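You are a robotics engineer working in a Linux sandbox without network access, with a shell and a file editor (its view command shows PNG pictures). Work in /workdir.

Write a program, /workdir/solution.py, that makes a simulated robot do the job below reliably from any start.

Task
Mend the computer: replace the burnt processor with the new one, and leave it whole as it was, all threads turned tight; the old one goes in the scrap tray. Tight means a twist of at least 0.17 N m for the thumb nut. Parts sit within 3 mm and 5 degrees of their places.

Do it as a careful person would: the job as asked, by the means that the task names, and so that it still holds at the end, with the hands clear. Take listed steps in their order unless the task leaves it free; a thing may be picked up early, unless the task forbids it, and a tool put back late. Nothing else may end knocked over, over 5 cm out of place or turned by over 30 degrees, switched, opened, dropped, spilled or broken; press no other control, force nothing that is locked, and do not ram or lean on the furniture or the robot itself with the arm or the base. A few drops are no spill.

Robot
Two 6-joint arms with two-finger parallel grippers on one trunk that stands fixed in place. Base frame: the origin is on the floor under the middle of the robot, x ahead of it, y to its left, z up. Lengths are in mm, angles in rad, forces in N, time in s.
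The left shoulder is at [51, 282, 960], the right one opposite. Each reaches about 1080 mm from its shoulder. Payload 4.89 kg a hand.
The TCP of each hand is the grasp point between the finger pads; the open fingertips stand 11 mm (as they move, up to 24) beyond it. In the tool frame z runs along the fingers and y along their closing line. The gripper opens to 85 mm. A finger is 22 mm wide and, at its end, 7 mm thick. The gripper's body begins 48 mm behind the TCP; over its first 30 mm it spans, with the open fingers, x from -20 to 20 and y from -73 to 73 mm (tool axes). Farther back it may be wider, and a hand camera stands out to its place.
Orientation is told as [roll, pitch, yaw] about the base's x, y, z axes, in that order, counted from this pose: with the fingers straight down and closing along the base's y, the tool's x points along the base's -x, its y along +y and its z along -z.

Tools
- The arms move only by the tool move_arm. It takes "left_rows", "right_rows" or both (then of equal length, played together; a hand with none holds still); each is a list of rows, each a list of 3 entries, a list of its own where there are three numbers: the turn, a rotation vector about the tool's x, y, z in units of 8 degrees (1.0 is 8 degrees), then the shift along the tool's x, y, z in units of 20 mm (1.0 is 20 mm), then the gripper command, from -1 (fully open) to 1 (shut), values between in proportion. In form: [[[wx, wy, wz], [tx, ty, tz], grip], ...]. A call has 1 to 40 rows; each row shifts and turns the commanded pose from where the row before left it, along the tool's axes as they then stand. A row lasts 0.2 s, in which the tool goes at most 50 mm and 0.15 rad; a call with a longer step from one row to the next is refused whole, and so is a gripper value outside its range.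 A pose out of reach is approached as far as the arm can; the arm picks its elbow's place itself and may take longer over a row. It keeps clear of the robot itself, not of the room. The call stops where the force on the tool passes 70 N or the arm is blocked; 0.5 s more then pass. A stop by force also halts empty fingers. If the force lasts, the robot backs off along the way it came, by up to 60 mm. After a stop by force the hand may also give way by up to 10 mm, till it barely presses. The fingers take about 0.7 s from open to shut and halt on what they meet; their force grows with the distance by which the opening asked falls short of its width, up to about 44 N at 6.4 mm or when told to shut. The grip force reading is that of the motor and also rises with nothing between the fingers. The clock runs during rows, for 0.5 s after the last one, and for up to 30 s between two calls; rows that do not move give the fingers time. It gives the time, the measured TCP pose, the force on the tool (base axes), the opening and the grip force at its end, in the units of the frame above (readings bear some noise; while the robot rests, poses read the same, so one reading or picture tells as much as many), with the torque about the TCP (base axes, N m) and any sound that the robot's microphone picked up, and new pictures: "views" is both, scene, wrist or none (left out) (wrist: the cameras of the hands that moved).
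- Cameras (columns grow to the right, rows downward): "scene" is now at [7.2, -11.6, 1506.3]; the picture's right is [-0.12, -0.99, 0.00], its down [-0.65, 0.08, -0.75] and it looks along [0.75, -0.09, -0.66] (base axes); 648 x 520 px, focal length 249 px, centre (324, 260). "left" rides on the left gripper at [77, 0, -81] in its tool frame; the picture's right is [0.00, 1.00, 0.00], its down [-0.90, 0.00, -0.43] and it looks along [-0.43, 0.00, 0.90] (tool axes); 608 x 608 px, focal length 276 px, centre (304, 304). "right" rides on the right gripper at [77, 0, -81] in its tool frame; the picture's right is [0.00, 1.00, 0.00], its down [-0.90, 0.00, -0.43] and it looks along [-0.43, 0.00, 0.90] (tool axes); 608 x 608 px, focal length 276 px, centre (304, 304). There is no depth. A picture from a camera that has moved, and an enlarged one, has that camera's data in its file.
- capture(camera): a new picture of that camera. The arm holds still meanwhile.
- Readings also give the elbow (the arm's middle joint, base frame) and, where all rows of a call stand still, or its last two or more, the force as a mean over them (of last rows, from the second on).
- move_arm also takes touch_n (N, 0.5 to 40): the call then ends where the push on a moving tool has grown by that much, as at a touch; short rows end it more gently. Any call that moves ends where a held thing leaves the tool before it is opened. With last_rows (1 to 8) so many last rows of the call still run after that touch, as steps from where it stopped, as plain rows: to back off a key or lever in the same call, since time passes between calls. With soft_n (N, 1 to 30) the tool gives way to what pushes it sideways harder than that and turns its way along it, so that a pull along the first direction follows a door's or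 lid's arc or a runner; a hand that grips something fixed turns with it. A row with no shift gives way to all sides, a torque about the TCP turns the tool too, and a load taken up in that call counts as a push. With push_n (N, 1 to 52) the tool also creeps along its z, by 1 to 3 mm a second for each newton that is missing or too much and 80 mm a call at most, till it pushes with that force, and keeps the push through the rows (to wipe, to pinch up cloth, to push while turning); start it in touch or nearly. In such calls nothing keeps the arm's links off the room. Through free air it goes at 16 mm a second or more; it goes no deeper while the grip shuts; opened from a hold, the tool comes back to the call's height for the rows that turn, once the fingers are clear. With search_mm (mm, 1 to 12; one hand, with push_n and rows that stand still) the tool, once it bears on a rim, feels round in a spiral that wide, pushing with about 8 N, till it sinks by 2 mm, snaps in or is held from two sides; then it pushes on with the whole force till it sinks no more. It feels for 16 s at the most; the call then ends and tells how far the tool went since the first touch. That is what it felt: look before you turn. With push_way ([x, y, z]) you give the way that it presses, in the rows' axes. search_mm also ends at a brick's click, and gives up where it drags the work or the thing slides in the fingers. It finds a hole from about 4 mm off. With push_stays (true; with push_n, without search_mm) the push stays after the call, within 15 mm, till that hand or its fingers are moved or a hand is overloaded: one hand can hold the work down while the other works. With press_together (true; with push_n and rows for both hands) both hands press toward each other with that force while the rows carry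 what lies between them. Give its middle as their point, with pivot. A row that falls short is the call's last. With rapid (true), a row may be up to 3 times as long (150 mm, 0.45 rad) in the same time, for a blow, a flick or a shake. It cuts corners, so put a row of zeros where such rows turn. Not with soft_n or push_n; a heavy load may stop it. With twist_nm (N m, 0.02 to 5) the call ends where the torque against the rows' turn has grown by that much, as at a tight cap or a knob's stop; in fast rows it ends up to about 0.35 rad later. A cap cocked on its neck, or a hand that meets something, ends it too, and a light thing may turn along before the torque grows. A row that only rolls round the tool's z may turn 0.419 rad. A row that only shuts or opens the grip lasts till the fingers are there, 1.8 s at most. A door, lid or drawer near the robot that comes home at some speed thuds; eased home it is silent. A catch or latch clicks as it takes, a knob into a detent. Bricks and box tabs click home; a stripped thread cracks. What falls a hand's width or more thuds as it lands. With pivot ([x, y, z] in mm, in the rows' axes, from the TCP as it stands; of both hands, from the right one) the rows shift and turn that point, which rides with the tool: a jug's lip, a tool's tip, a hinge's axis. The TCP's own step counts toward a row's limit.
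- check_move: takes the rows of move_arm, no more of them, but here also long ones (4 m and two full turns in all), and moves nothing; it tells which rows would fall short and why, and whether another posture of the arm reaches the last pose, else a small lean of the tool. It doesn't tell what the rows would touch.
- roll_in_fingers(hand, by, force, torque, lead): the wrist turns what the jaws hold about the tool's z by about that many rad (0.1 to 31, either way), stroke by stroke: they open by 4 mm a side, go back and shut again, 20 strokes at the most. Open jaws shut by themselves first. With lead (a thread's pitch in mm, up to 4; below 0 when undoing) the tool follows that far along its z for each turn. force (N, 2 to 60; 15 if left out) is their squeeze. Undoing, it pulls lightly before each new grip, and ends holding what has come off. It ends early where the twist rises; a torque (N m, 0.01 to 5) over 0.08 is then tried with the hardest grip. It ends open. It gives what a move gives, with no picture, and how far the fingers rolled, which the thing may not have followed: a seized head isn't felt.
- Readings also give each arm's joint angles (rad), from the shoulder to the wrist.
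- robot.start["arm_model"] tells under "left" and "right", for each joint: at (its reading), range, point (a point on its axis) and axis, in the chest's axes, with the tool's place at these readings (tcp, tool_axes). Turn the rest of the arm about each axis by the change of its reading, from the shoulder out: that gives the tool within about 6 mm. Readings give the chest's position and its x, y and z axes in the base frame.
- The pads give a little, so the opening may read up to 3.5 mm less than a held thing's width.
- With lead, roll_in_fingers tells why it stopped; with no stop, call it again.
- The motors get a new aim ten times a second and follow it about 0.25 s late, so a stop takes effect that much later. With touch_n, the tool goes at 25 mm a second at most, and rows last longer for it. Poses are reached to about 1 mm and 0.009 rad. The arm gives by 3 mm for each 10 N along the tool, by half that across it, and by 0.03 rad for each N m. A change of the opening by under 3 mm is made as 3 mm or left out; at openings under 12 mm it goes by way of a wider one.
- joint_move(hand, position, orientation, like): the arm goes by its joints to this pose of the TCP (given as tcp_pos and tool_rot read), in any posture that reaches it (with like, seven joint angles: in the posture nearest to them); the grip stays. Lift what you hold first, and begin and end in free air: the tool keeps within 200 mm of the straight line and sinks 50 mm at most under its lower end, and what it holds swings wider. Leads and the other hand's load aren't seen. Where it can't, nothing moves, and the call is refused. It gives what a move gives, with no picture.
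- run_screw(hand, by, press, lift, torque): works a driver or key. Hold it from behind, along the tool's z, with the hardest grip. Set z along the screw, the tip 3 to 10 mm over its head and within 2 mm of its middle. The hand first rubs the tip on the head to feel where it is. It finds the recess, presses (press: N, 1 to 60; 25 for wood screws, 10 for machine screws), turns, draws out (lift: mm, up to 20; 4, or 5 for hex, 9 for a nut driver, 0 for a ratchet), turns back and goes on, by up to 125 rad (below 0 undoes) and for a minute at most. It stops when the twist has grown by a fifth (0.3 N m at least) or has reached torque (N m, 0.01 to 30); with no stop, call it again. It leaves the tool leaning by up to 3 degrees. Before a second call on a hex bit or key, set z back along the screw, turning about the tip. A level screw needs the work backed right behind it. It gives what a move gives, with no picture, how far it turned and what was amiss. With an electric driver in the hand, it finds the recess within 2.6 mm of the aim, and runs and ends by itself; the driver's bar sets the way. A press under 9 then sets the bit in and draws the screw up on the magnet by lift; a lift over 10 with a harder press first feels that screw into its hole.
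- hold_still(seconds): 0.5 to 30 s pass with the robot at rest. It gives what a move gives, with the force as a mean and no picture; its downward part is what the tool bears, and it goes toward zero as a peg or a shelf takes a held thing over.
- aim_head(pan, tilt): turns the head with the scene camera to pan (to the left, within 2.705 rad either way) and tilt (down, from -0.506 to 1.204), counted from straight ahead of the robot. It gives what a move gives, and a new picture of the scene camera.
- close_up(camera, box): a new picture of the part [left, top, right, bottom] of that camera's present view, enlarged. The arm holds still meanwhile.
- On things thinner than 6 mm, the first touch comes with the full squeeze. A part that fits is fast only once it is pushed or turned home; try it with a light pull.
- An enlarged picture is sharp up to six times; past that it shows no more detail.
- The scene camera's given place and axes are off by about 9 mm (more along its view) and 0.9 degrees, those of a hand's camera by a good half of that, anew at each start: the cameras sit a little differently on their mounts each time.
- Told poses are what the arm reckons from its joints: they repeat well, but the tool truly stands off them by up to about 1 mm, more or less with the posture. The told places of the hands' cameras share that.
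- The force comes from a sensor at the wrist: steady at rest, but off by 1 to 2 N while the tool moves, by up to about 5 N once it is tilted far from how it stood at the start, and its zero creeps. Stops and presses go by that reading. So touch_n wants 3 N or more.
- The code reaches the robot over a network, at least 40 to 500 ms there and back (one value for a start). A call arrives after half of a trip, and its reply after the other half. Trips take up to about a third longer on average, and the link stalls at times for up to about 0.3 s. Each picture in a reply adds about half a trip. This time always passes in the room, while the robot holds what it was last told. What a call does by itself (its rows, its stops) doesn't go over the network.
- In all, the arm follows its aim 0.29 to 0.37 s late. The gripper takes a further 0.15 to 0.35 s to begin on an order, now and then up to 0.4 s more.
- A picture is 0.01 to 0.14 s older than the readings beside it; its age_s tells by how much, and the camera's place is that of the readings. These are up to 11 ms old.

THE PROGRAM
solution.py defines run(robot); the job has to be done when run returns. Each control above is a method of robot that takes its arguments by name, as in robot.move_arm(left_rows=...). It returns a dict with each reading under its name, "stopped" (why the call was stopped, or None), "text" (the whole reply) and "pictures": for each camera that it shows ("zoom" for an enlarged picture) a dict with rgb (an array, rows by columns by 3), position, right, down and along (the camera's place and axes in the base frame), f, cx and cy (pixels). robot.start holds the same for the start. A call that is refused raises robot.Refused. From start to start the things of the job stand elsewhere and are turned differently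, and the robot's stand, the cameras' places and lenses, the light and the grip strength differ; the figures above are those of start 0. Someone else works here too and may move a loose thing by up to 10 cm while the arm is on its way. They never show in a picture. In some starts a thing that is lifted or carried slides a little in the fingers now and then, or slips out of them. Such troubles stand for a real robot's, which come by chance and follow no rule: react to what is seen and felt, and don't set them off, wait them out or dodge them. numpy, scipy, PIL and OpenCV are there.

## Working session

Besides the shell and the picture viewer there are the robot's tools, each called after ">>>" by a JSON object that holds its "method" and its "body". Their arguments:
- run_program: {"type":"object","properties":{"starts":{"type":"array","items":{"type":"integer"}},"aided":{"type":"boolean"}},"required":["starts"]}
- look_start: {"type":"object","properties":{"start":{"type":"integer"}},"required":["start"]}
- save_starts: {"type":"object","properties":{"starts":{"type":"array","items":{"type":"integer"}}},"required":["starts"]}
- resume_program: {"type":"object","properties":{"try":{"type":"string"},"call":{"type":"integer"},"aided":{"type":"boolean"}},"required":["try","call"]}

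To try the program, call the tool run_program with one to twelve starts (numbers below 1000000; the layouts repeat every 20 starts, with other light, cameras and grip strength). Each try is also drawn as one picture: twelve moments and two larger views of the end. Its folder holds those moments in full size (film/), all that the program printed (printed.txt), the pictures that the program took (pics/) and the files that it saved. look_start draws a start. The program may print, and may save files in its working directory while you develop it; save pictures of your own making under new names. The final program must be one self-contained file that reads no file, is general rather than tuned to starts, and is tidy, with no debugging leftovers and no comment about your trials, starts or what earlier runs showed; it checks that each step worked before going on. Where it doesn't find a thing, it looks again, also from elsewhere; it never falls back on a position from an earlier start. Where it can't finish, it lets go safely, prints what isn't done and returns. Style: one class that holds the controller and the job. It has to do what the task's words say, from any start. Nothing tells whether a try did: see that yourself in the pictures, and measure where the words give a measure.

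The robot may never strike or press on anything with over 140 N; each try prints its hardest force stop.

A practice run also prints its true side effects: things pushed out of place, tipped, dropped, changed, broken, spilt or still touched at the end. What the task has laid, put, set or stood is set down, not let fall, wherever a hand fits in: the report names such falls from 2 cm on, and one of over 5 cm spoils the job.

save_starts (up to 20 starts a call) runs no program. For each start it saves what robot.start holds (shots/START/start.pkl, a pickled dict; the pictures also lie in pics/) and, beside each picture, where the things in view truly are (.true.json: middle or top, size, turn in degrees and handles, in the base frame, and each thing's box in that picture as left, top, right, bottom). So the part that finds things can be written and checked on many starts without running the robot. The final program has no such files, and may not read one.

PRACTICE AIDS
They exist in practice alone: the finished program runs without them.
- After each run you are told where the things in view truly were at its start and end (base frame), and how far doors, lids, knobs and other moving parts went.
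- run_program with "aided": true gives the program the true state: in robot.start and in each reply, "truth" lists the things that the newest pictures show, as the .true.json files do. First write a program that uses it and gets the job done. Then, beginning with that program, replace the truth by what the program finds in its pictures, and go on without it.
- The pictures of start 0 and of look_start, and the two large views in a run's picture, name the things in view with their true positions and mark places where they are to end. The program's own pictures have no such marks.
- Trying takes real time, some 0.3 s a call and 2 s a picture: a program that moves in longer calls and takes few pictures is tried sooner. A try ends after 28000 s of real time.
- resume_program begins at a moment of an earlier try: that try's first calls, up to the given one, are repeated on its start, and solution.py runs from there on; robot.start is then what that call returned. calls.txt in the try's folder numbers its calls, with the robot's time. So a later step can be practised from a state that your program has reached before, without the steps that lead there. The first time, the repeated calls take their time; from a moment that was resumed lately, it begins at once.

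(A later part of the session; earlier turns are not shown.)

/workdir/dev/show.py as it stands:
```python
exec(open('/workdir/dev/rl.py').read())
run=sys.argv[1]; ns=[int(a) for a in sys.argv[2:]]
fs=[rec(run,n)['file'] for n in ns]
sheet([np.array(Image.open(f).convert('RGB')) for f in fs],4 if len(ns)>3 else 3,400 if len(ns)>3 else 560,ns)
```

>>> {"method": "run_program", "body": {"starts": [60,61,62,63,64,65,66,67,68,69,70,71], "aided": true}}

```text
start 60: the program ran to its end; ended at 1056 s after 568 calls; force stops 0; side effects: none; picture: runs/031_start60/film.png
truly, at the start (base frame, mm): new processor middle [905.0, 50.0, 760.0], turned -90.0 degrees; copper cooler middle [755.0, -120.0, 798.0], turned -90.0 degrees; cooler fan middle [755.0, -120.0, 811.0], turned -90.0 degrees; clamp bar middle [755.0, -120.0, 821.0], turned -90.0 degrees; thumb nut middle [755.0, -78.0, 831.0], turned -90.0 degrees; thumb nut middle [755.0, -162.0, 831.0], turned -90.0 degrees; retro scrap top [915.0, -310.0, 753.0], turned -90.0 degrees; scrap tray middle [915.0, -310.0, 760.0], turned -90.0 degrees; computer mainboard middle [780.0, -130.0, 791.0], turned -90.0 degrees; computer work board middle [815.0, -120.0, 748.0], turned -90.0 degrees
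truly, at the end (base frame, mm): new processor middle [755.0, -120.0, 776.0], turned -90.0 degrees; copper cooler middle [755.0, -120.0, 798.0], turned -90.0 degrees; cooler fan middle [755.0, -120.0, 811.0], turned -91.0 degrees; clamp bar middle [755.0, -119.0, 821.0], turned -90.0 degrees; thumb nut middle [755.0, -78.0, 831.0], turned -128.0 degrees; thumb nut middle [755.0, -162.0, 831.0], turned -67.0 degrees; burnt processor middle [914.0, -309.0, 756.0], turned 180.0 degrees; retro scrap top [915.0, -310.0, 753.0], turned -90.0 degrees
The burnt processor has slipped out of the fingers.

start 61: the program ran to its end; ended at 1141 s after 532 calls; force stops 0; side effects: none; picture: runs/031_start61/film.png
truly, at the start (base frame, mm): new processor middle [905.0, 150.0, 760.0], turned -90.0 degrees; copper cooler middle [755.0, -20.0, 798.0], turned -90.0 degrees; cooler fan middle [755.0, -20.0, 811.0], turned -90.0 degrees; clamp bar middle [755.0, -20.0, 821.0], turned -90.0 degrees; thumb nut middle [755.0, 22.0, 831.0], turned -90.0 degrees; thumb nut middle [755.0, -62.0, 831.0], turned -90.0 degrees; retro scrap top [915.0, -210.0, 753.0], turned -90.0 degrees; computer mainboard middle [780.0, -30.0, 791.0], turned -90.0 degrees
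truly, at the end (base frame, mm): new processor middle [755.0, -20.0, 776.0], turned -90.0 degrees; copper cooler middle [755.0, -20.0, 798.0], turned -90.0 degrees; cooler fan middle [755.0, -20.0, 811.0], turned -90.0 degrees; clamp bar middle [755.0, -20.0, 821.0], turned -90.0 degrees; thumb nut middle [755.0, 22.0, 831.0], turned 123.0 degrees; thumb nut middle [754.0, -62.0, 831.0], turned -126.0 degrees; burnt processor middle [914.0, -210.0, 756.0], turned -180.0 degrees; retro scrap top [915.0, -210.0, 753.0], turned -90.0 degrees
The first nut has slipped out of the fingers.

start 62: the program ran to its end; ended at 1357 s after 629 calls; force stops 0; side effects: none; picture: runs/031_start62/film.png
truly, at the start (base frame, mm): new processor middle [905.0, 150.0, 760.0], turned -90.0 degrees; copper cooler middle [755.0, -20.0, 798.0], turned -90.0 degrees; cooler fan middle [755.0, -20.0, 811.0], turned -90.0 degrees; clamp bar middle [755.0, -20.0, 821.0], turned -90.0 degrees; thumb nut middle [755.0, 22.0, 831.0], turned -90.0 degrees; thumb nut middle [755.0, -62.0, 831.0], turned -90.0 degrees; retro scrap top [915.0, -210.0, 753.0], turned -90.0 degrees; scrap tray middle [915.0, -210.0, 760.0], turned -90.0 degrees; computer mainboard middle [780.0, -30.0, 791.0], turned -90.0 degrees
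truly, at the end (base frame, mm): new processor middle [755.0, -20.0, 776.0], turned -90.0 degrees; copper cooler middle [755.0, -20.0, 798.0], turned -90.0 degrees; cooler fan middle [755.0, -19.0, 811.0], turned -90.0 degrees; clamp bar middle [755.0, -20.0, 821.0], turned -90.0 degrees; thumb nut middle [755.0, 22.0, 831.0], turned 52.0 degrees; thumb nut middle [755.0, -62.0, 831.0], turned -127.0 degrees; burnt processor middle [914.0, -210.0, 756.0], turned 179.0 degrees; retro scrap top [915.0, -210.0, 753.0], turned -90.0 degrees
The cooler has slipped out of the fingers.
Looking for the cooler.
The clamp bar has slipped out of the fingers.
Looking for the clamp bar.

start 63: the program ran to its end; ended at 1499 s after 566 calls; force stops 0; side effects: none; picture: runs/031_start63/film.png
truly, at the start (base frame, mm): new processor middle [905.0, 150.0, 760.0], turned -90.0 degrees; copper cooler middle [755.0, -20.0, 798.0], turned -90.0 degrees; cooler fan middle [755.0, -20.0, 811.0], turned -90.0 degrees; clamp bar middle [755.0, -20.0, 821.0], turned -90.0 degrees; thumb nut middle [755.0, 22.0, 831.0], turned -90.0 degrees; thumb nut middle [755.0, -62.0, 831.0], turned -90.0 degrees; retro scrap top [915.0, -210.0, 753.0], turned -90.0 degrees; computer mainboard middle [780.0, -30.0, 791.0], turned -90.0 degrees; computer work board middle [815.0, -20.0, 748.0], turned -90.0 degrees
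truly, at the end (base frame, mm): copper cooler middle [754.0, -20.0, 798.0], turned -90.0 degrees; cooler fan middle [759.0, -250.0, 774.0], turned 11.0 degrees; clamp bar middle [685.0, -205.0, 752.0], turned -90.0 degrees; thumb nut middle [790.0, 110.0, 756.0], turned -145.0 degrees; thumb nut middle [744.0, -175.0, 756.0], turned 177.0 degrees; burnt processor middle [914.0, -211.0, 756.0], turned 180.0 degrees; retro scrap top [915.0, -210.0, 753.0], turned -90.0 degrees
The fan has slipped out of the fingers.
Looking for the fan.
Looking for the fan.
Stopped: the fan could not be put in its place
Not done: put back the fan; put back the clamp bar; put back the first nut; put back the second nut; tighten the first nut; tighten the second nut; see that the burnt processor is still in the tray

start 64: the program ran to its end; ended at 2375 s after 590 calls; force stops 0; side effects: none; picture: runs/031_start64/film.png
truly, at the start (base frame, mm): new processor middle [955.0, 200.0, 760.0], turned -90.0 degrees; copper cooler middle [805.0, 30.0, 798.0], turned -90.0 degrees; cooler fan middle [805.0, 30.0, 811.0], turned -90.0 degrees; clamp bar middle [805.0, 30.0, 821.0], turned -90.0 degrees; thumb nut middle [805.0, 72.0, 831.0], turned -90.0 degrees; thumb nut middle [805.0, -12.0, 831.0], turned -90.0 degrees; retro scrap top [965.0, -160.0, 753.0], turned -90.0 degrees; computer mainboard middle [830.0, 20.0, 791.0], turned -90.0 degrees; computer work board middle [865.0, 30.0, 748.0], turned -90.0 degrees; scrap tray middle [965.0, -160.0, 760.0], turned -90.0 degrees
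truly, at the end (base frame, mm): new processor middle [955.0, 200.0, 760.0], turned -90.0 degrees; copper cooler middle [805.0, 30.0, 798.0], turned -90.0 degrees; cooler fan middle [805.0, 50.0, 826.0], turned -92.0 degrees; clamp bar middle [735.0, 190.0, 752.0], turned -90.0 degrees; thumb nut middle [794.0, 159.0, 756.0], turned -144.0 degrees; thumb nut middle [839.0, -125.0, 756.0], turned 179.0 degrees; retro scrap top [965.0, -160.0, 753.0], turned -90.0 degrees
The first nut has slipped out of the fingers.
The fan has slipped out of the fingers.
Looking for the fan.
Looking for the fan.
Stopped: the fan is nowhere to be seen
Not done: take off the fan; take off the cooler; scrap the burnt processor; read the mark of the socket; fit the new processor; put back the cooler; put back the fan; put back the clamp bar; put back the first nut; put back the second nut; tighten the first nut; tighten the second nut; see that the burnt processor is still in the tray

start 65: the program ran to its end; ended at 1268 s after 606 calls; force stops 0; side effects: none; picture: runs/031_start65/film.png
truly, at the start (base frame, mm): new processor middle [905.0, 250.0, 760.0], turned -90.0 degrees; copper cooler middle [755.0, 80.0, 798.0], turned -90.0 degrees; cooler fan middle [755.0, 80.0, 811.0], turned -90.0 degrees; clamp bar middle [755.0, 80.0, 821.0], turned -90.0 degrees; thumb nut middle [755.0, 122.0, 831.0], turned -90.0 degrees; thumb nut middle [755.0, 38.0, 831.0], turned -90.0 degrees; retro scrap top [915.0, -110.0, 753.0], turned -90.0 degrees; computer mainboard middle [780.0, 70.0, 791.0], turned -90.0 degrees; scrap tray middle [915.0, -110.0, 760.0], turned -90.0 degrees; computer work board middle [815.0, 80.0, 748.0], turned -90.0 degrees
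truly, at the end (base frame, mm): new processor middle [755.0, 80.0, 776.0], turned -90.0 degrees; copper cooler middle [756.0, 80.0, 798.0], turned -90.0 degrees; cooler fan middle [755.0, 80.0, 811.0], turned -90.0 degrees; clamp bar middle [755.0, 80.0, 821.0], turned -90.0 degrees; thumb nut middle [755.0, 122.0, 831.0], turned 129.0 degrees; thumb nut middle [755.0, 38.0, 831.0], turned -103.0 degrees; burnt processor middle [916.0, -110.0, 756.0], turned -180.0 degrees; retro scrap top [915.0, -110.0, 753.0], turned -90.0 degrees
The second nut has slipped out of the fingers.
The first nut has slipped out of the fingers.
The clamp bar has slipped out of the fingers.
The cooler has slipped out of the fingers.

start 66: the program ran to its end; ended at 1195 s after 594 calls; force stops 0; side effects: none; picture: runs/031_start66/film.png
truly, at the start (base frame, mm): new processor middle [905.0, 150.0, 760.0], turned -90.0 degrees; copper cooler middle [755.0, -20.0, 798.0], turned -90.0 degrees; cooler fan middle [755.0, -20.0, 811.0], turned -90.0 degrees; clamp bar middle [755.0, -20.0, 821.0], turned -90.0 degrees; thumb nut middle [755.0, 22.0, 831.0], turned -90.0 degrees; thumb nut middle [755.0, -62.0, 831.0], turned -90.0 degrees; retro scrap top [915.0, -210.0, 753.0], turned -90.0 degrees; computer mainboard middle [780.0, -30.0, 791.0], turned -90.0 degrees; scrap tray middle [915.0, -210.0, 760.0], turned -90.0 degrees; computer work board middle [815.0, -20.0, 748.0], turned -90.0 degrees
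truly, at the end (base frame, mm): new processor middle [754.0, -20.0, 776.0], turned -90.0 degrees; copper cooler middle [754.0, -19.0, 798.0], turned -90.0 degrees; cooler fan middle [754.0, -20.0, 811.0], turned -90.0 degrees; clamp bar middle [754.0, -20.0, 821.0], turned -90.0 degrees; thumb nut middle [754.0, 22.0, 831.0], turned 37.0 degrees; thumb nut middle [754.0, -62.0, 831.0], turned 39.0 degrees; burnt processor middle [914.0, -210.0, 756.0], turned 180.0 degrees; retro scrap top [915.0, -210.0, 753.0], turned -90.0 degrees
The second nut has slipped out of the fingers.
Looking for the second nut.
The cooler has slipped out of the fingers.
The clamp bar has slipped out of the fingers.

start 67: the program ran to its end; ended at 1431 s after 645 calls; force stops 0; side effects: none; picture: runs/031_start67/film.png
truly, at the start (base frame, mm): new processor middle [905.0, 200.0, 760.0], turned -90.0 degrees; copper cooler middle [755.0, 30.0, 798.0], turned -90.0 degrees; cooler fan middle [755.0, 30.0, 811.0], turned -90.0 degrees; clamp bar middle [755.0, 30.0, 821.0], turned -90.0 degrees; thumb nut middle [755.0, 72.0, 831.0], turned -90.0 degrees; thumb nut middle [755.0, -12.0, 831.0], turned -90.0 degrees; retro scrap top [915.0, -160.0, 753.0], turned -90.0 degrees; computer mainboard middle [780.0, 20.0, 791.0], turned -90.0 degrees; computer work board middle [815.0, 30.0, 748.0], turned -90.0 degrees; scrap tray middle [915.0, -160.0, 760.0], turned -90.0 degrees
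truly, at the end (base frame, mm): new processor middle [756.0, 30.0, 776.0], turned -90.0 degrees; copper cooler middle [756.0, 29.0, 798.0], turned -90.0 degrees; cooler fan middle [756.0, 29.0, 811.0], turned -90.0 degrees; clamp bar middle [756.0, 29.0, 821.0], turned -90.0 degrees; thumb nut middle [755.0, 72.0, 831.0], turned -74.0 degrees; thumb nut middle [755.0, -12.0, 831.0], turned -37.0 degrees; burnt processor middle [915.0, -160.0, 756.0], turned 0.0 degrees; retro scrap top [915.0, -160.0, 753.0], turned -90.0 degrees
The new processor has slipped out of the fingers.
Looking for the new processor.
The clamp bar has slipped out of the fingers.
Looking for the clamp bar.
The first nut has slipped out of the fingers.

start 68: the program ran to its end; ended at 998 s after 554 calls; force stops 0; side effects: none; picture: runs/031_start68/film.png
truly, at the start (base frame, mm): new processor middle [905.0, 150.0, 760.0], turned -90.0 degrees; copper cooler middle [755.0, -20.0, 798.0], turned -90.0 degrees; cooler fan middle [755.0, -20.0, 811.0], turned -90.0 degrees; clamp bar middle [755.0, -20.0, 821.0], turned -90.0 degrees; thumb nut middle [755.0, 22.0, 831.0], turned -90.0 degrees; thumb nut middle [755.0, -62.0, 831.0], turned -90.0 degrees; retro scrap top [915.0, -210.0, 753.0], turned -90.0 degrees
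truly, at the end (base frame, mm): new processor middle [755.0, -20.0, 776.0], turned -90.0 degrees; copper cooler middle [756.0, -20.0, 798.0], turned -90.0 degrees; cooler fan middle [755.0, -20.0, 811.0], turned -90.0 degrees; clamp bar middle [754.0, -20.0, 821.0], turned -90.0 degrees; thumb nut middle [755.0, 22.0, 831.0], turned -87.0 degrees; thumb nut middle [755.0, -62.0, 831.0], turned -144.0 degrees; burnt processor middle [915.0, -211.0, 756.0], turned -180.0 degrees; retro scrap top [915.0, -210.0, 753.0], turned -90.0 degrees
The first nut has slipped out of the fingers.
The clamp bar has slipped out of the fingers.
The new processor has slipped out of the fingers.

start 69: the program ran to its end; ended at 1055 s after 536 calls; force stops 0; side effects: none; picture: runs/031_start69/film.png
truly, at the start (base frame, mm): new processor middle [905.0, 100.0, 760.0], turned -90.0 degrees; copper cooler middle [755.0, -70.0, 798.0], turned -90.0 degrees; cooler fan middle [755.0, -70.0, 811.0], turned -90.0 degrees; clamp bar middle [755.0, -70.0, 821.0], turned -90.0 degrees; thumb nut middle [755.0, -28.0, 831.0], turned -90.0 degrees; thumb nut middle [755.0, -112.0, 831.0], turned -90.0 degrees; retro scrap top [915.0, -260.0, 753.0], turned -90.0 degrees; computer mainboard middle [780.0, -80.0, 791.0], turned -90.0 degrees
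truly, at the end (base frame, mm): new processor middle [755.0, -70.0, 776.0], turned -90.0 degrees; copper cooler middle [754.0, -70.0, 798.0], turned -90.0 degrees; cooler fan middle [755.0, -70.0, 811.0], turned -90.0 degrees; clamp bar middle [754.0, -70.0, 821.0], turned -90.0 degrees; thumb nut middle [755.0, -28.0, 831.0], turned -74.0 degrees; thumb nut middle [755.0, -112.0, 831.0], turned 53.0 degrees; burnt processor middle [915.0, -260.0, 756.0], turned -180.0 degrees; retro scrap top [915.0, -260.0, 753.0], turned -90.0 degrees
The second nut has slipped out of the fingers.

start 70: the program ran to its end; ended at 2256 s after 578 calls; force stops 0; side effects: none; picture: runs/031_start70/film.png
truly, at the start (base frame, mm): new processor middle [955.0, 200.0, 760.0], turned -90.0 degrees; copper cooler middle [805.0, 30.0, 798.0], turned -90.0 degrees; cooler fan middle [805.0, 30.0, 811.0], turned -90.0 degrees; clamp bar middle [805.0, 30.0, 821.0], turned -90.0 degrees; thumb nut middle [805.0, 72.0, 831.0], turned -90.0 degrees; thumb nut middle [805.0, -12.0, 831.0], turned -90.0 degrees; retro scrap top [965.0, -160.0, 753.0], turned -90.0 degrees; computer mainboard middle [830.0, 20.0, 791.0], turned -90.0 degrees
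truly, at the end (base frame, mm): new processor middle [805.0, 30.0, 776.0], turned -90.0 degrees; copper cooler middle [777.0, -73.0, 800.0], turned 90.0 degrees; cooler fan middle [765.0, 221.0, 755.0], turned -90.0 degrees; clamp bar middle [765.0, 220.0, 764.0], turned -90.0 degrees; thumb nut middle [795.0, 160.0, 756.0], turned -145.0 degrees; thumb nut middle [840.0, -125.0, 756.0], turned -154.0 degrees; burnt processor middle [954.0, -160.0, 756.0], turned -180.0 degrees; retro scrap top [965.0, -160.0, 753.0], turned -90.0 degrees
The second nut has slipped out of the fingers.
The clamp bar has slipped out of the fingers.
Looking for the clamp bar.
The cooler has slipped out of the fingers.
Looking for the cooler.
The cooler has slipped out of the fingers.
Looking for the cooler.
Stopped: the cooler is out of reach
Not done: put back the cooler; put back the fan; put back the clamp bar; put back the first nut; put back the second nut; tighten the first nut; tighten the second nut; see that the burnt processor is still in the tray

start 71: the program ran to its end; ended at 2125 s after 490 calls; force stops 0; side effects: retro sink on the floor; picture: runs/031_start71/film.png
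truly, at the start (base frame, mm): new processor middle [955.0, 200.0, 760.0], turned -90.0 degrees; copper cooler middle [805.0, 30.0, 798.0], turned -90.0 degrees; cooler fan middle [805.0, 30.0, 811.0], turned -90.0 degrees; clamp bar middle [805.0, 30.0, 821.0], turned -90.0 degrees; thumb nut middle [805.0, 72.0, 831.0], turned -90.0 degrees; thumb nut middle [805.0, -12.0, 831.0], turned -90.0 degrees; retro scrap top [965.0, -160.0, 753.0], turned -90.0 degrees
truly, at the end (base frame, mm): new processor middle [955.0, 200.0, 760.0], turned -90.0 degrees; copper cooler middle [294.0, -179.0, 19.0], turned -125.0 degrees; cooler fan middle [856.0, 265.0, 755.0], turned -90.0 degrees; clamp bar middle [736.0, -155.0, 752.0], turned -90.0 degrees; thumb nut middle [840.0, 159.0, 756.0], turned -147.0 degrees; thumb nut middle [818.0, -121.0, 756.0], turned 36.0 degrees; burnt processor middle [806.0, 30.0, 776.0], turned -90.0 degrees; retro scrap top [965.0, -160.0, 753.0], turned -90.0 degrees
The second nut has slipped out of the fingers.
The clamp bar has slipped out of the fingers.
The cooler has slipped out of the fingers.
Looking for the cooler.
Stopped: the cooler is out of reach
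Not done: take off the cooler; scrap the burnt processor; read the mark of the socket; fit the new processor; put back the cooler; put back the fan; put back the clamp bar; put back the first nut; put back the second nut; tighten the first nut; tighten the second nut; see that the burnt processor is still in the tray
```

```bash
cd /workdir; cat dev/ctx.py; cat dev/ev.py; cat dev/slips.py; python3 dev/slips.py 031 | cut -c1-250
```

```text
import sys,re
run,lo,hi=sys.argv[1],int(sys.argv[2]),int(sys.argv[3]); n=0; last=None
skip=('refine','has_colours','close_up','turned_to','confirm False','> inspect','< locate','< pick','> pick','< plan') if '-v' not in sys.argv else ()
if '-q' in sys.argv: skip+=('recognise',)
for l in open(f'/workdir/runs/{run}/log.txt'):
    m=re.match(r' *\.(\d+) ',l) or re.search(r'(?:close_up|capture) v(\d+)',l)
    if m:n=int(m.group(1))
    if '-q' in sys.argv and re.match(r' *\.(\d+) ',l): continue
    if lo<=n<=hi and l!=last and not any(s in l for s in skip): print((('%d'%n if '-q' in sys.argv else '')+re.sub(r'\((right|left) hand\): the force on the tool changed.*','TOUCH',l.rstrip()))[:170])
    last=l
import json,sys,glob,re
import numpy as np
for run in sys.argv[1:]:
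    L=open(f'/workdir/runs/{run}/log.txt').read().split('\n')
    print('==',run,[l.strip() for l in L if l.startswith('END')], 'tight',[l.split()[2] for l in L if '< twist_tight' in l])
    n=0
    for i,l in enumerate(L):
        m=re.match(r' *\.(\d+) ',l)
        if m:n=int(m.group(1))
        if ('##' in l and 'Done' not in l) or '!!' in l or re.search(r'< (grip|pick|insert|hover|put_aside|unscrew|inspect) False',l) or '> follow_board' in l: print('  ',n,l.strip()[:150])
import sys,re,glob
for r in sorted(sum((glob.glob('/workdir/runs/'+a+'*') for a in sys.argv[1:]),[])):
    try: L=open(r+'/log.txt').read().split('\n')
    except: continue
    for i,l in enumerate(L):
        if 'has slipped' in l:
            test=any('TEST DROP' in x for x in L[max(0,i-6):i])
            hov=[x.strip() for x in L[max(0,i-14):i] if '> hover' in x or '> pick' in x]
            name=l.split('The ')[1].split(' has')[0]
            frm=[x for x in L[:i] if 'confirm True' in x and {'fan':'fan','cooler':'cooler','clamp bar':'bar'}.get(name,'nut' if 'nut' in name else 'chip') in x][-1].split('[')[1].split(' y')[0]
            tr=None
            for x in L[i:i+600]:
                if '< inspect True' in x and {'fan':'fan','cooler':'cooler','clamp bar':'bar'}.get(name,'nut' if 'nut' in name else 'chip') in x and 'TRUE' in x: tr=x.strip()[15:].split('[')[0]+x.split('TRUE')[1]; break
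            print(r[14:],'TEST' if test else 'NATURAL',name,'| from',frm,'| to',hov and hov[-1][9:].split(' y')[0],'|',tr)
031_start60 NATURAL burnt processor | from -59.6 0.0 24.2 | to 100.2 -189.9 4.0 | chip[-65.4 -5.0 28..34 y-42 t0]
031_start61 TEST first nut | from -59.9 42.2 74.7 | to -25.0 130.0 0.0 | nut[-37.4 99.0 0..15 y8 t0]
031_start62 TEST cooler | from -60.1 0.2 30.3 | to -115.0 175.0 0.0 | cooler[-74.4 4.0 22..127 y-1 t43]
031_start62 TEST clamp bar | from -130.1 -185.1 0.0 | to -59.7 0.2 68.7 | bar[-112.4 -140.0 0..23 y-1 t10]
031_start63 TEST fan | from -10.6 235.1 0.0 | to -60.9 0.3 55.8 | fan_side[-54.4 125.0 0..30 y179 t157]
031_start64 NATURAL first nut | from -59.8 42.2 74.7 | to -70.0 130.0 0.0 | nut[-71.4 129.0 0..15 y-54 t0]
031_start64 TEST fan | from -59.5 0.1 55.8 | to -70.0 190.0 0.0 | None
031_start65 TEST second nut | from -59.7 -41.7 74.7 | to -70.0 145.0 0.0 | nut_side[-59.4 -31.0 70..102 y96 t52]
031_start65 TEST first nut | from -59.9 42.2 74.7 | to -10.0 130.0 0.0 | nut[-24.4 106.0 0..15 y0 t0]
031_start65 TEST clamp bar | from -59.6 0.3 68.7 | to -130.0 160.0 0.0 | bar[-141.4 98.0 0..6 y-4 t180]
031_start65 NATURAL cooler | from -114.7 -185.7 0.0 | to -59.7 0.3 30.3 | cooler[-101.4 -139.0 0..55 y0 t10]
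031_start66 TEST second nut | from -59.9 -41.7 74.7 | to -70.0 -155.0 0.0 | nut[-83.4 -240.0 0..15 y98 t0]
031_start66 NATURAL cooler | from -60.4 0.9 30.3 | to -115.0 175.0 0.0 | cooler[-115.4 176.0 0..38 y0 t0]
031_start66 TEST clamp bar | from -24.3 -184.6 0.0 | to -60.1 0.9 68.7 | bar[-34.4 -145.0 0..22 y-2 t9]
031_start67 TEST new processor | from 90.2 170.4 8.0 | to -59.7 0.0 24.2 | chip[13.6 117.0 0..6 y-76 t0]
031_start67 TEST clamp bar | from -130.0 -184.8 0.0 | to -59.7 0.0 68.7 | bar[-137.4 -143.0 0..6 y40 t0]
031_start67 TEST first nut | from -24.6 129.8 0.0 | to -59.8 42.0 74.7 | nut[-32.4 108.0 -7..27 y26 t44]
031_start68 TEST first nut | from -59.7 42.2 74.7 | to -25.0 130.0 0.0 | nut[-33.4 112.0 0..15 y-12 t0]
031_start68 TEST clamp bar | from -59.7 0.0 68.7 | to -130.0 -185.0 0.0 | bar[-138.4 -121.0 0..6 y3 t0]
031_start68 TEST new processor | from 90.1 170.1 8.0 | to -60.0 0.3 24.2 | chip[56.6 131.0 0..6 y-1 t0]
031_start69 TEST second nut | from -59.8 -41.9 74.7 | to -70.0 -155.0 0.0 | nut[-70.4 -140.0 0..15 y-60 t0]
031_start70 TEST second nut | from -59.7 -41.8 74.7 | to -25.0 -155.0 0.0 | nut[-51.4 -77.0 35..65 y47 t27]
031_start70 TEST clamp bar | from -59.5 0.4 68.7 | to -130.0 160.0 0.0 | bar_side[-60.4 0.0 69..75 y0 t0]
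031_start70 NATURAL cooler | from -115.7 -185.8 0.0 | to -59.8 0.3 30.3 | None
031_start70 TEST cooler | from -115.8 -187.5 0.0 | to -59.8 0.3 30.3 | cooler_side[-88.4 -103.0 0..102 y180 t51]
031_start71 TEST second nut | from -59.8 -41.8 74.7 | to -25.0 -155.0 0.0 | nut_over[-47.4 -151.0 0..15 y126 t180]
031_start71 NATURAL clamp bar | from -59.4 -0.2 68.7 | to amp bar left [0.0 0.0 24.1 | bar[-59.4 0.0 69..75 y0 t0]
031_start71 TEST cooler | from -59.9 0.0 30.3 | to -115.0 175.0 0.0 | None
```

```bash
cd /workdir; python3 dev/ev.py 031_start63 | head -60; python3 dev/ctx.py 031_start63 330 470 -q | grep -v -E "hover|check_hold|lower|touch_down|> locate|confirm" | head -110
```

```text
== 031_start63 ['END t 1499.1 wall 2594.427367925644'] tight []
   323 ## TEST DROP fan row 9
   326 ## The fan has slipped out of the fingers.
   327 < hover False
   327 < insert False
   337 < inspect False fan[-60.7 1.1 96.7 y0.1 l0.1,-0.1]TRUE[-54.4 125.0 0..30 y179 t157]
   337 ## Looking for the fan.
   362 > follow_board
   376 < inspect False fan_side[5.9 -99.4 -0.3 y0.1 l-25.9,0.2]TRUE[-54.4 125.0 0..30 y179 t157]
   376 ## Looking for the fan.
   396 < inspect False fan_side[5.9 -99.4 -0.3 y0.1 l-25.9,0.2]TRUE[-54.4 125.0 0..30 y179 t157]
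   401 < inspect False fan_side[5.9 -99.4 -0.3 y0.1 l-25.9,0.2]TRUE[-54.4 125.0 0..30 y179 t157]
   401 < inspect False fan_side[5.9 -99.4 -0.3 y0.1 l-25.9,0.2]TRUE[-54.4 125.0 0..30 y179 t157]
   414 < inspect False fan_side[5.9 -99.4 -0.3 y0.1 l-25.9,0.2]TRUE[-54.4 125.0 0..30 y179 t157]
   425 < inspect False fan_side[5.9 -99.4 -0.3 y0.1 l-25.9,0.2]TRUE[-54.4 125.0 0..30 y179 t157]
   472 < grip False
   472 < pick False
   480 < grip False
   480 < pick False
   486 < grip False
   486 < pick False
   492 < grip False
   492 < pick False
   498 < grip False
   498 < pick False
   504 < grip False
   504 < pick False
   512 < grip False
   512 < pick False
   520 < grip False
   520 < pick False
   526 < grip False
   526 < pick False
   532 < grip False
   532 < pick False
   538 < grip False
   538 < pick False
   544 < grip False
   544 < pick False
   550 < grip False
   550 < pick False
   558 < grip False
   558 < pick False
   564 < grip False
   564 < pick False
   564 ## Stopped: the fan could not be put in its place
   564 ## Not done: put back the fan; put back the clamp bar; put back the first nut; put back the second nut; tighten the first nut; tighten the second nut;
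338 < inspect False fan[-60.7 1.1 96.7 y0.1 l0.1,-0.1]TRUE[-54.4 125.0 0..30 y179 t157]
338 ## Looking for the fan.
338 > search fan gen 0.00 (0)
340  < capture v340
342  < capture v342
344  < capture v344
346  < capture v346
349  < capture v349
351  < capture v351
353  < capture v353
363  < inspect True fan_side[5.9 -99.4 -0.3 y0.1 l-25.9,0.2]TRUE[-54.4 125.0 0..30 y179 t157]
363 < search True
363> follow_board
367  < inspect True board[-60.2 0.2 0.0 y0.1 l0.0,0.0]TRUE[-35.4 -10.0 0..85 y0 t0]
367< follow_board None
377 < inspect False fan_side[5.9 -99.4 -0.3 y0.1 l-25.9,0.2]TRUE[-54.4 125.0 0..30 y179 t157]
377 ## Looking for the fan.
377 > search fan gen 0.00 (0)
379  < capture v379
381  < capture v381
383  < capture v383
385  < capture v385
387  < capture v387
397  < inspect False fan_side[5.9 -99.4 -0.3 y0.1 l-25.9,0.2]TRUE[-54.4 125.0 0..30 y179 t157]
399  < capture v399
402  < inspect False fan_side[5.9 -99.4 -0.3 y0.1 l-25.9,0.2]TRUE[-54.4 125.0 0..30 y179 t157]
402  < inspect False fan_side[5.9 -99.4 -0.3 y0.1 l-25.9,0.2]TRUE[-54.4 125.0 0..30 y179 t157]
404  < capture v404
415  < inspect False fan_side[5.9 -99.4 -0.3 y0.1 l-25.9,0.2]TRUE[-54.4 125.0 0..30 y179 t157]
426  < inspect False fan_side[5.9 -99.4 -0.3 y0.1 l-25.9,0.2]TRUE[-54.4 125.0 0..30 y179 t157]
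430  < inspect True fan_over[-50.8 125.1 8.5 y89.0 l0.0,-22.4]TRUE[-54.4 125.0 0..30 y179 t157]
430 < search True
430> turn_up fan
430  > grip fan right [0.0 0.0 21.8 y90.0 l0.0,0.0] None
437  < grip True hold [-0.6 0.0 -22.9 y-89.8 l0.2,0.3]
438 > put_aside
445 < put_aside True
445< turn_up None
450 < inspect True fan_over[-55.1 -229.9 0.0 y0.2 l0.0,0.0]TRUE[-55.4 -230.0 0..12 y180 t180]
450> turn_up fan
450  > grip fan right [0.0 9.5 21.5 y90.0 l-57.3,0.0] None
456  < grip True hold [12.7 0.0 -20.2 y-90.0 l0.1,-57.3]
457 > put_aside righting_places
464 < put_aside True
464< turn_up None
```

```bash
cd /workdir; python3 dev/ctx.py 031_start63 456 500 | grep -v -E "recognise" | head -90; python3 dev/show.py 031_start63 466 468 470 476 484 562 2>&1 | tail -1; grep -o '"n": [0-9]*' runs/031_start63/views.jsonl | tail -50 | tr '\n' ' '
```

```text
   .456 t1235 r n1  p[759.6, -260.5, 771.7] r[0.0, 1.0, -1.566] F[1.7, -1.3, 1.4] Tz0.24 o49.9
  < grip True hold [12.7 0.0 -20.2 y-90.0 l0.1,-57.3]
  .457 t1236 r n2 {'touch_n': 8.0} p[759.7, -260.7, 777.0] r[0.0, 1.0, -1.566] F[1.9, -1.1, 0.5] Tz0.24 o49.9
 > put_aside righting_places
  > hover [-49.0 -230.0 25.0 y-90.0 l0.1,-90.0] 17
   .458 t1238 r n2  p[759.5, -260.7, 816.3] r[0.0, 1.0, -1.566] F[1.4, -0.3, 0.5] Tz0.19 o49.9
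   .459 t1242 r n20  p[744.1, -250.2, 830.9] r[0.002, -0.571, 0.0] F[-0.1, 1.2, -0.5] Tz-0.05 o49.9
   .460 t1244 r n6 {'touch_n': 6} p[744.1, -250.5, 802.8] r[0.003, -0.571, -0.001] F[0.7, 0.3, -0.6] Tz0.02 o49.9
   < check_hold None hold [13.5 0.0 -21.1 y-90.0 l0.1,-57.3] at [-48.0 -230.2 42.2 y-90.0 l0.2,-89.9]TRUE[-55.4 -230.0 17..67 y209 t90]
  < hover True
  > touch_down [-49.0 -230.0 25.0 y-90.0 l0.1,-90.0]
   .462 t1246 r n2 {'touch_n': 6} p[742.8, -250.4, 800.0] r[0.004, -0.569, -0.002] F[0.4, 0.7, -0.4] Tz-0.02 o49.9
    .463 t1248 r n8 {'touch_n': 4.5} p[743.2, -250.3, 785.5] r[0.003, -0.571, -0.002] F[0.5, 0.8, 0.2] Tz-0.01 o49.9 row 8 TOUCH
   < lower 3.92 at [-71.7 -230.1 35.4 y-0.1 l0.1,-32.7] goal [-71.8 -230.0 31.5 y-0.0 l-0.0,-32.7]
  < touch_down -0.08
  .464 t1250 r n1  p[743.2, -250.3, 785.6] r[0.003, -0.571, -0.002] F[0.4, 1.0, -0.5] Tz-0.04 o60.7
 < put_aside True
< turn_up None
> locate fan
  .465 t1251 r n3  p[743.1, -250.2, 833.5] r[0.003, -0.571, -0.002] F[0.5, 0.6, -1.0] Tz-0.03 o60.7
  .466 t1253 r n5  p[786.4, -250.3, 899.0] r[0.0, -0.005, -0.002] F[0.4, 1.1, -0.7] Tz0.01 o60.7
  .468 t1257 r n12  p[759.4, -223.7, 899.3] r[-0.005, -0.002, 1.574] F[-0.1, 0.0, -0.6] Tz0.02 o60.7
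  .470 t1266 r n23  p[759.1, -276.5, 899.7] r[0.003, -0.001, -1.574] F[0.4, 1.3, -0.7] Tz0.02 o60.7
  < confirm True fan_side[-55.7 -230.3 0.0 y-90.3 l0.0,0.0]TRUE[-56.4 -230.0 0..50 y101 t90]
 < inspect True fan_side[-55.7 -230.3 0.0 y-90.3 l0.0,0.0]TRUE[-56.4 -230.0 0..50 y101 t90]
> turn_up fan
  > grip fan right [0.0 0.0 34.8 y90.0 l0.0,0.0] None
   .472 t1272 r n12  p[759.3, -250.0, 834.9] r[0.0, -0.002, -0.004] F[0.6, 0.7, -0.2] Tz0.03 o60.7
  < grip False
< turn_up None
> locate fan
  .474 t1274 r n3  p[786.0, -250.4, 898.6] r[0.0, -0.002, -0.005] F[0.3, 0.8, -0.7] Tz0.03 o60.7
  .476 t1279 r n12  p[759.8, -223.7, 898.8] r[-0.002, -0.002, 1.567] F[0.8, 0.9, -0.4] Tz0.02 o60.7
  .478 t1286 r n23  p[759.2, -276.7, 898.7] r[0.0, 0.0, -1.572] F[0.7, 1.0, -0.7] Tz0.03 o60.7
  < confirm True fan_side[-56.1 -230.0 0.0 y90.3 l0.0,0.0]TRUE[-56.4 -230.0 0..50 y101 t90]
 < inspect True fan_side[-56.1 -230.0 0.0 y90.3 l0.0,0.0]TRUE[-56.4 -230.0 0..50 y101 t90]
> turn_up fan
  > grip fan right [0.0 0.0 34.8 y-90.0 l0.0,0.0] None
   .480 t1293 r n12  p[759.5, -250.7, 833.8] r[0.002, 0.002, -0.002] F[0.4, 0.9, -0.1] Tz0.03 o60.7
  < grip False
< turn_up None
> locate fan
  .482 t1295 r n3  p[784.8, -250.6, 899.8] r[0.002, 0.002, 0.005] F[0.1, 0.4, -0.6] Tz0.01 o60.7
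  .484 t1300 r n12  p[758.4, -276.7, 899.3] r[0.004, 0.002, -1.569] F[0.9, 0.8, -0.5] Tz0.03 o60.7
  < confirm True fan_side[-55.8 -230.1 0.0 y-90.2 l0.0,0.0]TRUE[-56.4 -230.0 0..50 y101 t90]
 < inspect True fan_side[-55.8 -230.1 0.0 y-90.2 l0.0,0.0]TRUE[-56.4 -230.0 0..50 y101 t90]
> turn_up fan
  > grip fan right [0.0 0.0 34.8 y90.0 l0.0,0.0] None
   .486 t1306 r n12  p[759.4, -250.3, 834.7] r[0.002, -0.002, -0.001] F[-0.2, 0.8, -0.3] Tz0.03 o60.7
  < grip False
< turn_up None
> locate fan
  .488 t1308 r n3  p[785.1, -250.2, 898.9] r[0.002, -0.004, -0.003] F[0.4, 0.8, -0.8] Tz0.01 o60.7
  .490 t1313 r n12  p[759.4, -224.2, 899.1] r[0.0, -0.004, 1.572] F[0.5, 0.7, -0.3] Tz0.02 o60.7
  < confirm True fan_side[-56.2 -229.8 0.0 y-89.4 l0.0,0.0]TRUE[-56.4 -230.0 0..50 y101 t90]
 < inspect True fan_side[-56.2 -229.8 0.0 y-89.4 l0.0,0.0]TRUE[-56.4 -230.0 0..50 y101 t90]
> turn_up fan
  > grip fan right [0.0 0.0 34.8 y90.0 l0.0,0.0] None
   .492 t1319 r n12  p[758.8, -250.9, 834.2] r[0.005, -0.002, 0.016] F[0.5, 0.7, 0.0] Tz0.03 o60.7
  < grip False
< turn_up None
> locate fan
  .494 t1321 r n3  p[785.4, -250.2, 898.6] r[0.005, -0.004, 0.001] F[1.0, 0.9, -0.6] Tz0.02 o60.7
  .496 t1325 r n12  p[759.4, -276.6, 898.7] r[0.003, 0.002, -1.574] F[1.0, 1.0, 0.0] Tz0.03 o60.7
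  < confirm True fan_side[-55.8 -230.2 0.0 y-90.0 l0.0,0.0]TRUE[-56.4 -230.0 0..50 y101 t90]
 < inspect True fan_side[-55.8 -230.2 0.0 y-90.0 l0.0,0.0]TRUE[-56.4 -230.0 0..50 y101 t90]
> turn_up fan
  > grip fan right [0.0 0.0 34.8 y90.0 l0.0,0.0] None
   .498 t1331 r n12  p[759.7, -250.2, 834.1] r[0.0, 0.002, -0.004] F[0.3, 0.2, -0.2] Tz0.03 o60.7
  < grip False
< turn_up None
> locate fan
  .500 t1332 r n3  p[785.3, -250.3, 899.6] r[0.0, 0.002, -0.005] F[0.2, 1.0, -0.9] Tz0.01 o60.7
IndexError: list index out of range
"n": 467 "n": 469 "n": 471 "n": 473 "n": 475 "n": 477 "n": 479 "n": 481 "n": 483 "n": 485 "n": 487 "n": 489 "n": 491 "n": 493 "n": 495 "n": 497 "n": 499 "n": 501 "n": 503 "n": 505 "n": 507 "n": 509 "n": 511 "n": 513 "n": 515 "n": 517 "n": 519 "n": 521 "n": 523 "n": 525 "n": 527 "n": 529 "n": 531 "n": 533 "n": 535 "n": 537 "n": 539 "n": 541 "n": 543 "n": 545 "n": 547 "n": 549 "n": 551 "n": 553 "n": 555 "n": 557 "n": 559 "n": 561 "n": 563 "n": 565 
```

```bash
cd /workdir; python3 dev/show.py 031_start63 467 469 471 473 475 477 479 481; python3 dev/ctx.py 031_start63 465 481 -v | grep -v "^ *\.[0-9]" | cut -c1-200 | head -70
```

```text
  < close_up v467
   < refine <fan_side [-55.4 -230.1 0.0 y-89.9 l0.0,0.0] 0.80> (v467)fan_side
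   < refine <fan_side [-55.6 -230.1 0.0 y89.9 l0.0,0.0] 0.73> (v467)fan_side
   < has_colours False
   < refine <fan_side [-55.4 -230.1 0.0 y-89.9 l0.0,0.0] 0.80> (v467)fan_side
   < refine <fan_side [-55.5 -230.1 0.0 y-89.9 l0.0,0.0] 0.80> (v467)fan_side
   < refine <fan_side [-55.4 -230.1 0.0 y-89.9 l0.0,0.0] 0.80> (v467)fan_side
   < refine <fan_side [-44.0 -232.3 0.0 y90.3 l0.0,0.0] 0.29> (v467)fan_side
  < recognise (<fan_side [-55.4 -230.1 0.0 y-89.9 l0.0,0.0] 0.80>,<fan_side [-55.4 -230.1 0.0 y-89.9 l0.0,0.0] 0.80>)
  < confirm False fan_side[-55.0 -230.0 -0.1 y-90.0 l0.1,0.1]TRUE[-56.4 -230.0 0..50 y101 t90]
  < close_up v469
   < refine <fan_side [-56.2 -229.6 0.0 y-89.2 l0.0,0.0] 0.87> (v469)fan_side
   < refine <fan [-73.3 -229.4 0.0 y-90.4 l0.0,0.0] 0.29> (v469)fan
   < refine <fan [-25.7 -243.7 0.0 y-90.2 l0.0,0.0] 0.25> (v469)fan
   < refine <fan_side [-56.2 -229.6 0.0 y-89.2 l0.0,0.0] 0.87> (v469)fan_side
   < refine <fan_over [-74.0 -229.8 0.0 y-92.6 l0.0,0.0] 0.29> (v469)fan_over
   < refine <fan_over [-73.3 -243.7 0.0 y-90.0 l0.0,0.0] 0.26> (v469)fan_over
   < refine <fan_over [-73.9 -229.2 0.0 y-92.9 l0.0,0.0] 0.29> (v469)fan_over
  < recognise (<fan_side [-56.2 -229.6 0.0 y-89.2 l0.0,0.0] 0.87>,<fan_side [-56.2 -229.6 0.0 y-89.2 l0.0,0.0] 0.87>)
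  < refine <fan_side [-55.9 -229.7 0.0 y-89.4 l0.0,0.0] 0.80> (v467,v469)fan_side
  < refine <fan_side [-55.9 -229.7 0.0 y-89.4 l0.0,0.0] 0.80> (v469,v467)fan_side
  < has_colours False
  < confirm False fan_side[-55.0 -230.0 -0.1 y-90.0 l0.1,0.1]TRUE[-56.4 -230.0 0..50 y101 t90]
  < close_up v471
   < refine <fan_side [-55.7 -230.4 0.0 y-90.3 l0.0,0.0] 0.88> (v471)fan_side
   < refine <fan [-72.7 -226.2 0.0 y-90.3 l0.0,0.0] 0.35> (v471)fan
   < refine <fan [-72.7 -226.1 0.0 y-89.9 l0.0,0.0] 0.35> (v471)fan
   < refine <fan_side [-55.7 -230.4 0.0 y-90.3 l0.0,0.0] 0.88> (v471)fan_side
   < refine <fan_over [-72.7 -226.2 0.0 y-90.4 l0.0,0.0] 0.35> (v471)fan_over
   < refine <fan_over [-72.6 -226.1 0.0 y-89.9 l0.0,0.0] 0.35> (v471)fan_over
  < recognise (<fan_side [-55.7 -230.4 0.0 y-90.3 l0.0,0.0] 0.88>,<fan_side [-55.7 -230.4 0.0 y-90.3 l0.0,0.0] 0.88>)
  < refine <fan_side [-55.9 -229.7 0.0 y-89.8 l0.0,0.0] 0.88> (v469,v471)fan_side
  < refine <fan_side [-55.7 -230.3 0.0 y-90.3 l0.0,0.0] 0.78> (v467,v471)fan_side
  < refine <fan_side [-55.9 -229.7 0.0 y-89.8 l0.0,0.0] 0.88> (v471,v469)fan_side
  < has_colours False
  < confirm True fan_side[-55.7 -230.3 0.0 y-90.3 l0.0,0.0]TRUE[-56.4 -230.0 0..50 y101 t90]
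 < inspect True fan_side[-55.7 -230.3 0.0 y-90.3 l0.0,0.0]TRUE[-56.4 -230.0 0..50 y101 t90]
< locate None
> turn_up fan
 < plan (right,[0.0 0.0 34.8 y90.0 l0.0,0.0])
 > pick fan right [0.0 0.0 34.8 y90.0 l0.0,0.0]
  > grip fan right [0.0 0.0 34.8 y90.0 l0.0,0.0] None
   < close_up v473
   < refine <fan_side [-55.7 -230.1 0.0 y-90.3 l0.0,0.0] 0.46> (v467,v471,v473)fan_side
   < confirm False fan_side[-55.7 -230.3 0.0 y-90.3 l0.0,0.0]TRUE[-56.4 -230.0 0..50 y101 t90]
  < grip False
 < pick False
< turn_up None
> locate fan
 > inspect fan fan 2
  < close_up v475
   < refine <fan_side [-55.4 -230.0 0.0 y-90.0 l0.0,0.0] 0.74> (v475)fan_side
   < refine <fan_side [-55.5 -230.0 0.0 y89.7 l0.0,0.0] 0.70> (v475)fan_side
   < has_colours False
   < refine <fan_side [-55.4 -230.0 0.0 y-90.0 l0.0,0.0] 0.74> (v475)fan_side
   < refine <fan_side [-55.5 -230.0 0.0 y-89.9 l0.0,0.0] 0.74> (v475)fan_side
   < refine <fan_side [-57.6 -230.9 6.0 y-90.0 l0.0,0.0] 0.51> (v475)fan_side
   < refine <fan_side [-48.5 -234.4 16.0 y-89.7 l0.0,0.0] 0.38> (v475)fan_side
  < recognise (<fan_side [-55.4 -230.0 0.0 y-90.0 l0.0,0.0] 0.74>,<fan_side [-55.5 -230.0 0.0 y-89.9 l0.0,0.0] 0.74>)
  < confirm False fan_side[-55.7 -230.3 0.0 y-90.3 l0.0,0.0]TRUE[-56.4 -230.0 0..50 y101 t90]
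  < close_up v477
   < refine <fan_side [-56.5 -229.5 0.0 y-90.2 l0.0,0.0] 0.64> (v477)fan_side
   < refine <fan_side [-56.5 -229.5 0.0 y89.8 l0.0,0.0] 0.64> (v477)fan_side
   < refine <fan_side [-56.2 -229.5 0.0 y90.7 l0.0,0.0] 0.84> (v477)fan_side
   < refine <fan [-73.3 -229.4 0.0 y-90.3 l0.0,0.0] 0.29> (v477)fan
   < refine <fan [-25.7 -243.7 0.0 y-90.1 l0.0,0.0] 0.27> (v477)fan
   < refine <fan_side [-56.2 -229.5 0.0 y-89.3 l0.0,0.0] 0.81> (v477)fan_side
   < refine <fan_over [-74.1 -229.8 0.0 y-92.6 l0.0,0.0] 0.28> (v477)fan_over
   < refine <fan_over [-25.7 -243.7 0.0 y-90.1 l0.0,0.0] 0.25> (v477)fan_over
   < refine <fan_over [-74.0 -229.6 0.0 y-93.0 l0.0,0.0] 0.28> (v477)fan_over
```

View /tmp/m.png

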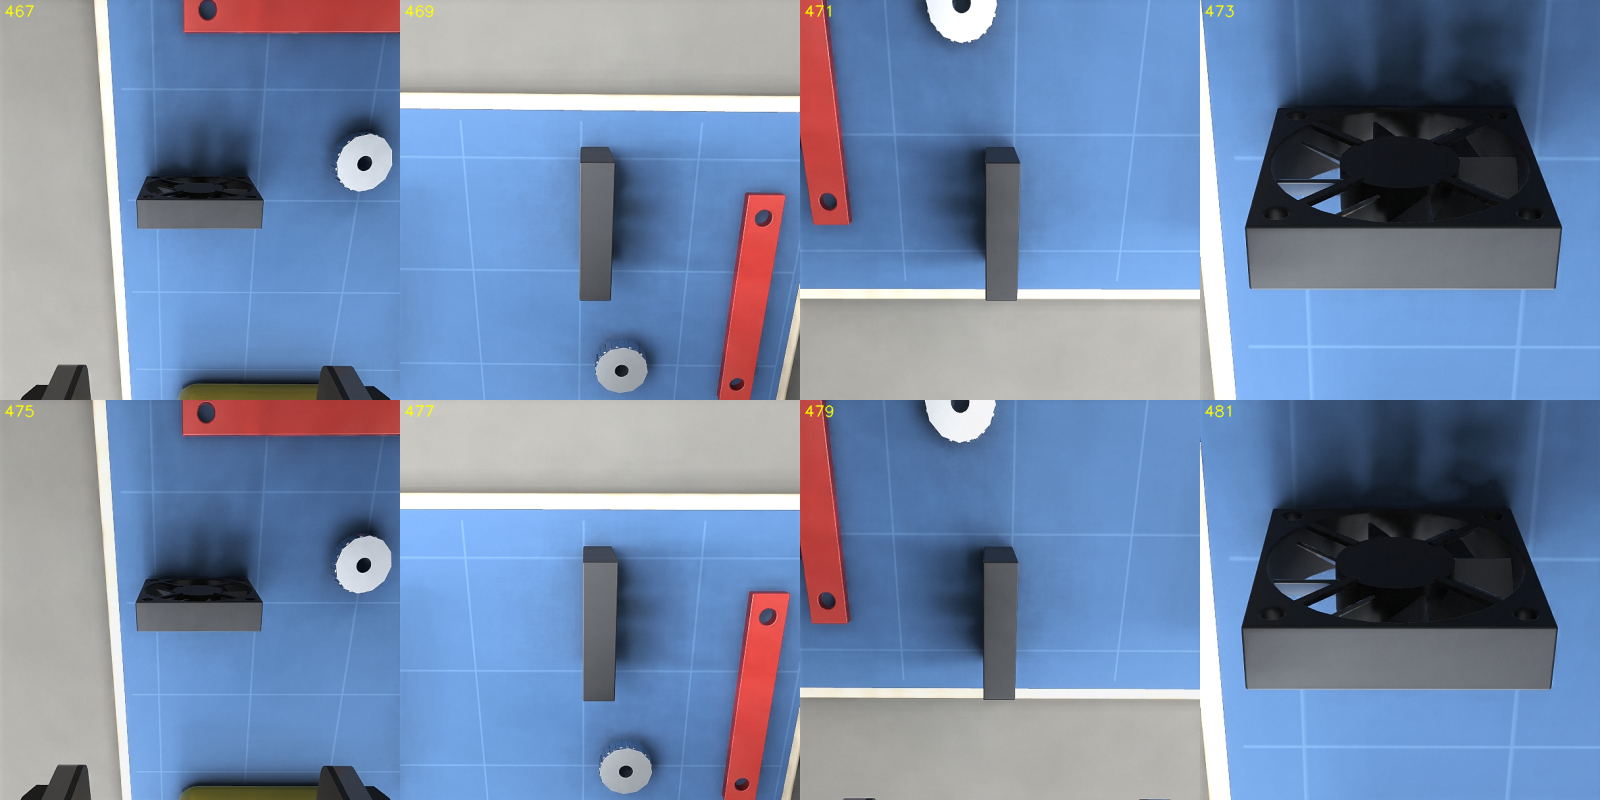

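```bash
cd /workdir; python3 dev/ev.py 031_start64 | head -30; grep -o '"n": [0-9]*, "what": "[a-z_]*"' runs/031_start64/views.jsonl | awk '{print $2 substr($4,2,2)}' | sed -n '50,90p' | tr '\n' ' '
```

```text
== 031_start64 ['END t 2374.9 wall 4091.5263566970825'] tight []
   168 ## The first nut has slipped out of the fingers.
   169 < hover False
   169 < put_aside False
   204 ## TEST DROP fan row 4
   207 ## The fan has slipped out of the fingers.
   208 < hover False
   208 < put_aside False
   218 < inspect False fan[-65.3 95.5 80.0 y0.0 l-0.0,0.1]TRUE[-60.4 20.0 56..97 y-2 t39]
   218 ## Looking for the fan.
   232 < inspect False fan[-65.3 95.5 80.0 y0.0 l-0.0,0.1]TRUE[-60.4 20.0 56..97 y-2 t39]
   236 < inspect False fan[-65.3 95.5 80.0 y0.0 l-0.0,0.1]TRUE[-60.4 20.0 56..97 y-2 t39]
   238 < inspect False fan[-65.3 95.5 80.0 y0.0 l-0.0,0.1]TRUE[-60.4 20.0 56..97 y-2 t39]
   248 < inspect False fan[-65.3 95.5 80.0 y0.0 l-0.0,0.1]TRUE[-60.4 20.0 56..97 y-2 t39]
   258 < inspect False fan[-65.3 95.5 80.0 y0.0 l-0.0,0.1]TRUE[-60.4 20.0 56..97 y-2 t39]
   270 < grip False
   270 < pick False
   282 < inspect False fan_side[-0.0 -98.1 9.1 y0.7 l-4.9,2.6]TRUE[-60.4 20.0 56..97 y-2 t39]
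   282 ## Looking for the fan.
   309 < inspect False fan_side[-0.0 -98.1 9.1 y0.7 l-4.9,2.6]TRUE[-60.4 20.0 56..97 y-2 t39]
   314 < inspect False fan_side[-0.0 -98.1 9.1 y0.7 l-4.9,2.6]TRUE[-60.4 20.0 56..97 y-2 t39]
   317 < inspect False fan_side[-0.0 -98.1 9.1 y0.7 l-4.9,2.6]TRUE[-60.4 20.0 56..97 y-2 t39]
   334 < inspect False fan_side[-0.0 -98.1 9.1 y0.7 l-4.9,2.6]TRUE[-60.4 20.0 56..97 y-2 t39]
   344 < inspect False fan_side[-0.0 -98.1 9.1 y0.7 l-4.9,2.6]TRUE[-60.4 20.0 56..97 y-2 t39]
   348 < inspect False fan_side[-0.0 -98.1 9.1 y0.7 l-4.9,2.6]TRUE[-60.4 20.0 56..97 y-2 t39]
   360 < inspect False fan_side[-0.0 -98.1 9.1 y0.7 l-4.9,2.6]TRUE[-60.4 20.0 56..97 y-2 t39]
   364 < inspect False fan_side[-0.0 -98.1 9.1 y0.7 l-4.9,2.6]TRUE[-60.4 20.0 56..97 y-2 t39]
   376 < inspect False fan_side[-0.0 -98.1 9.1 y0.7 l-4.9,2.6]TRUE[-60.4 20.0 56..97 y-2 t39]
   401 < inspect False fan_side[-0.0 -98.1 9.1 y0.7 l-4.9,2.6]TRUE[-60.4 20.0 56..97 y-2 t39]
   405 < inspect False fan_side[-0.0 -98.1 9.1 y0.7 l-4.9,2.6]TRUE[-60.4 20.0 56..97 y-2 t39]
219,cl 221,ca 223,ca 225,ca 227,ca 229,ca 231,ca 233,cl 235,ca 237,cl 239,ca 241,cl 243,cl 245,cl 247,cl 249,cl 251,cl 253,cl 255,cl 257,cl 259,cl 261,ca 263,cl 266,cl 268,cl 271,cl 274,cl 276,cl 278,cl 281,cl 283,cl 285,ca 288,ca 290,ca 292,ca 294,ca 296,ca 298,ca 300,ca 302,cl 304,cl 
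```

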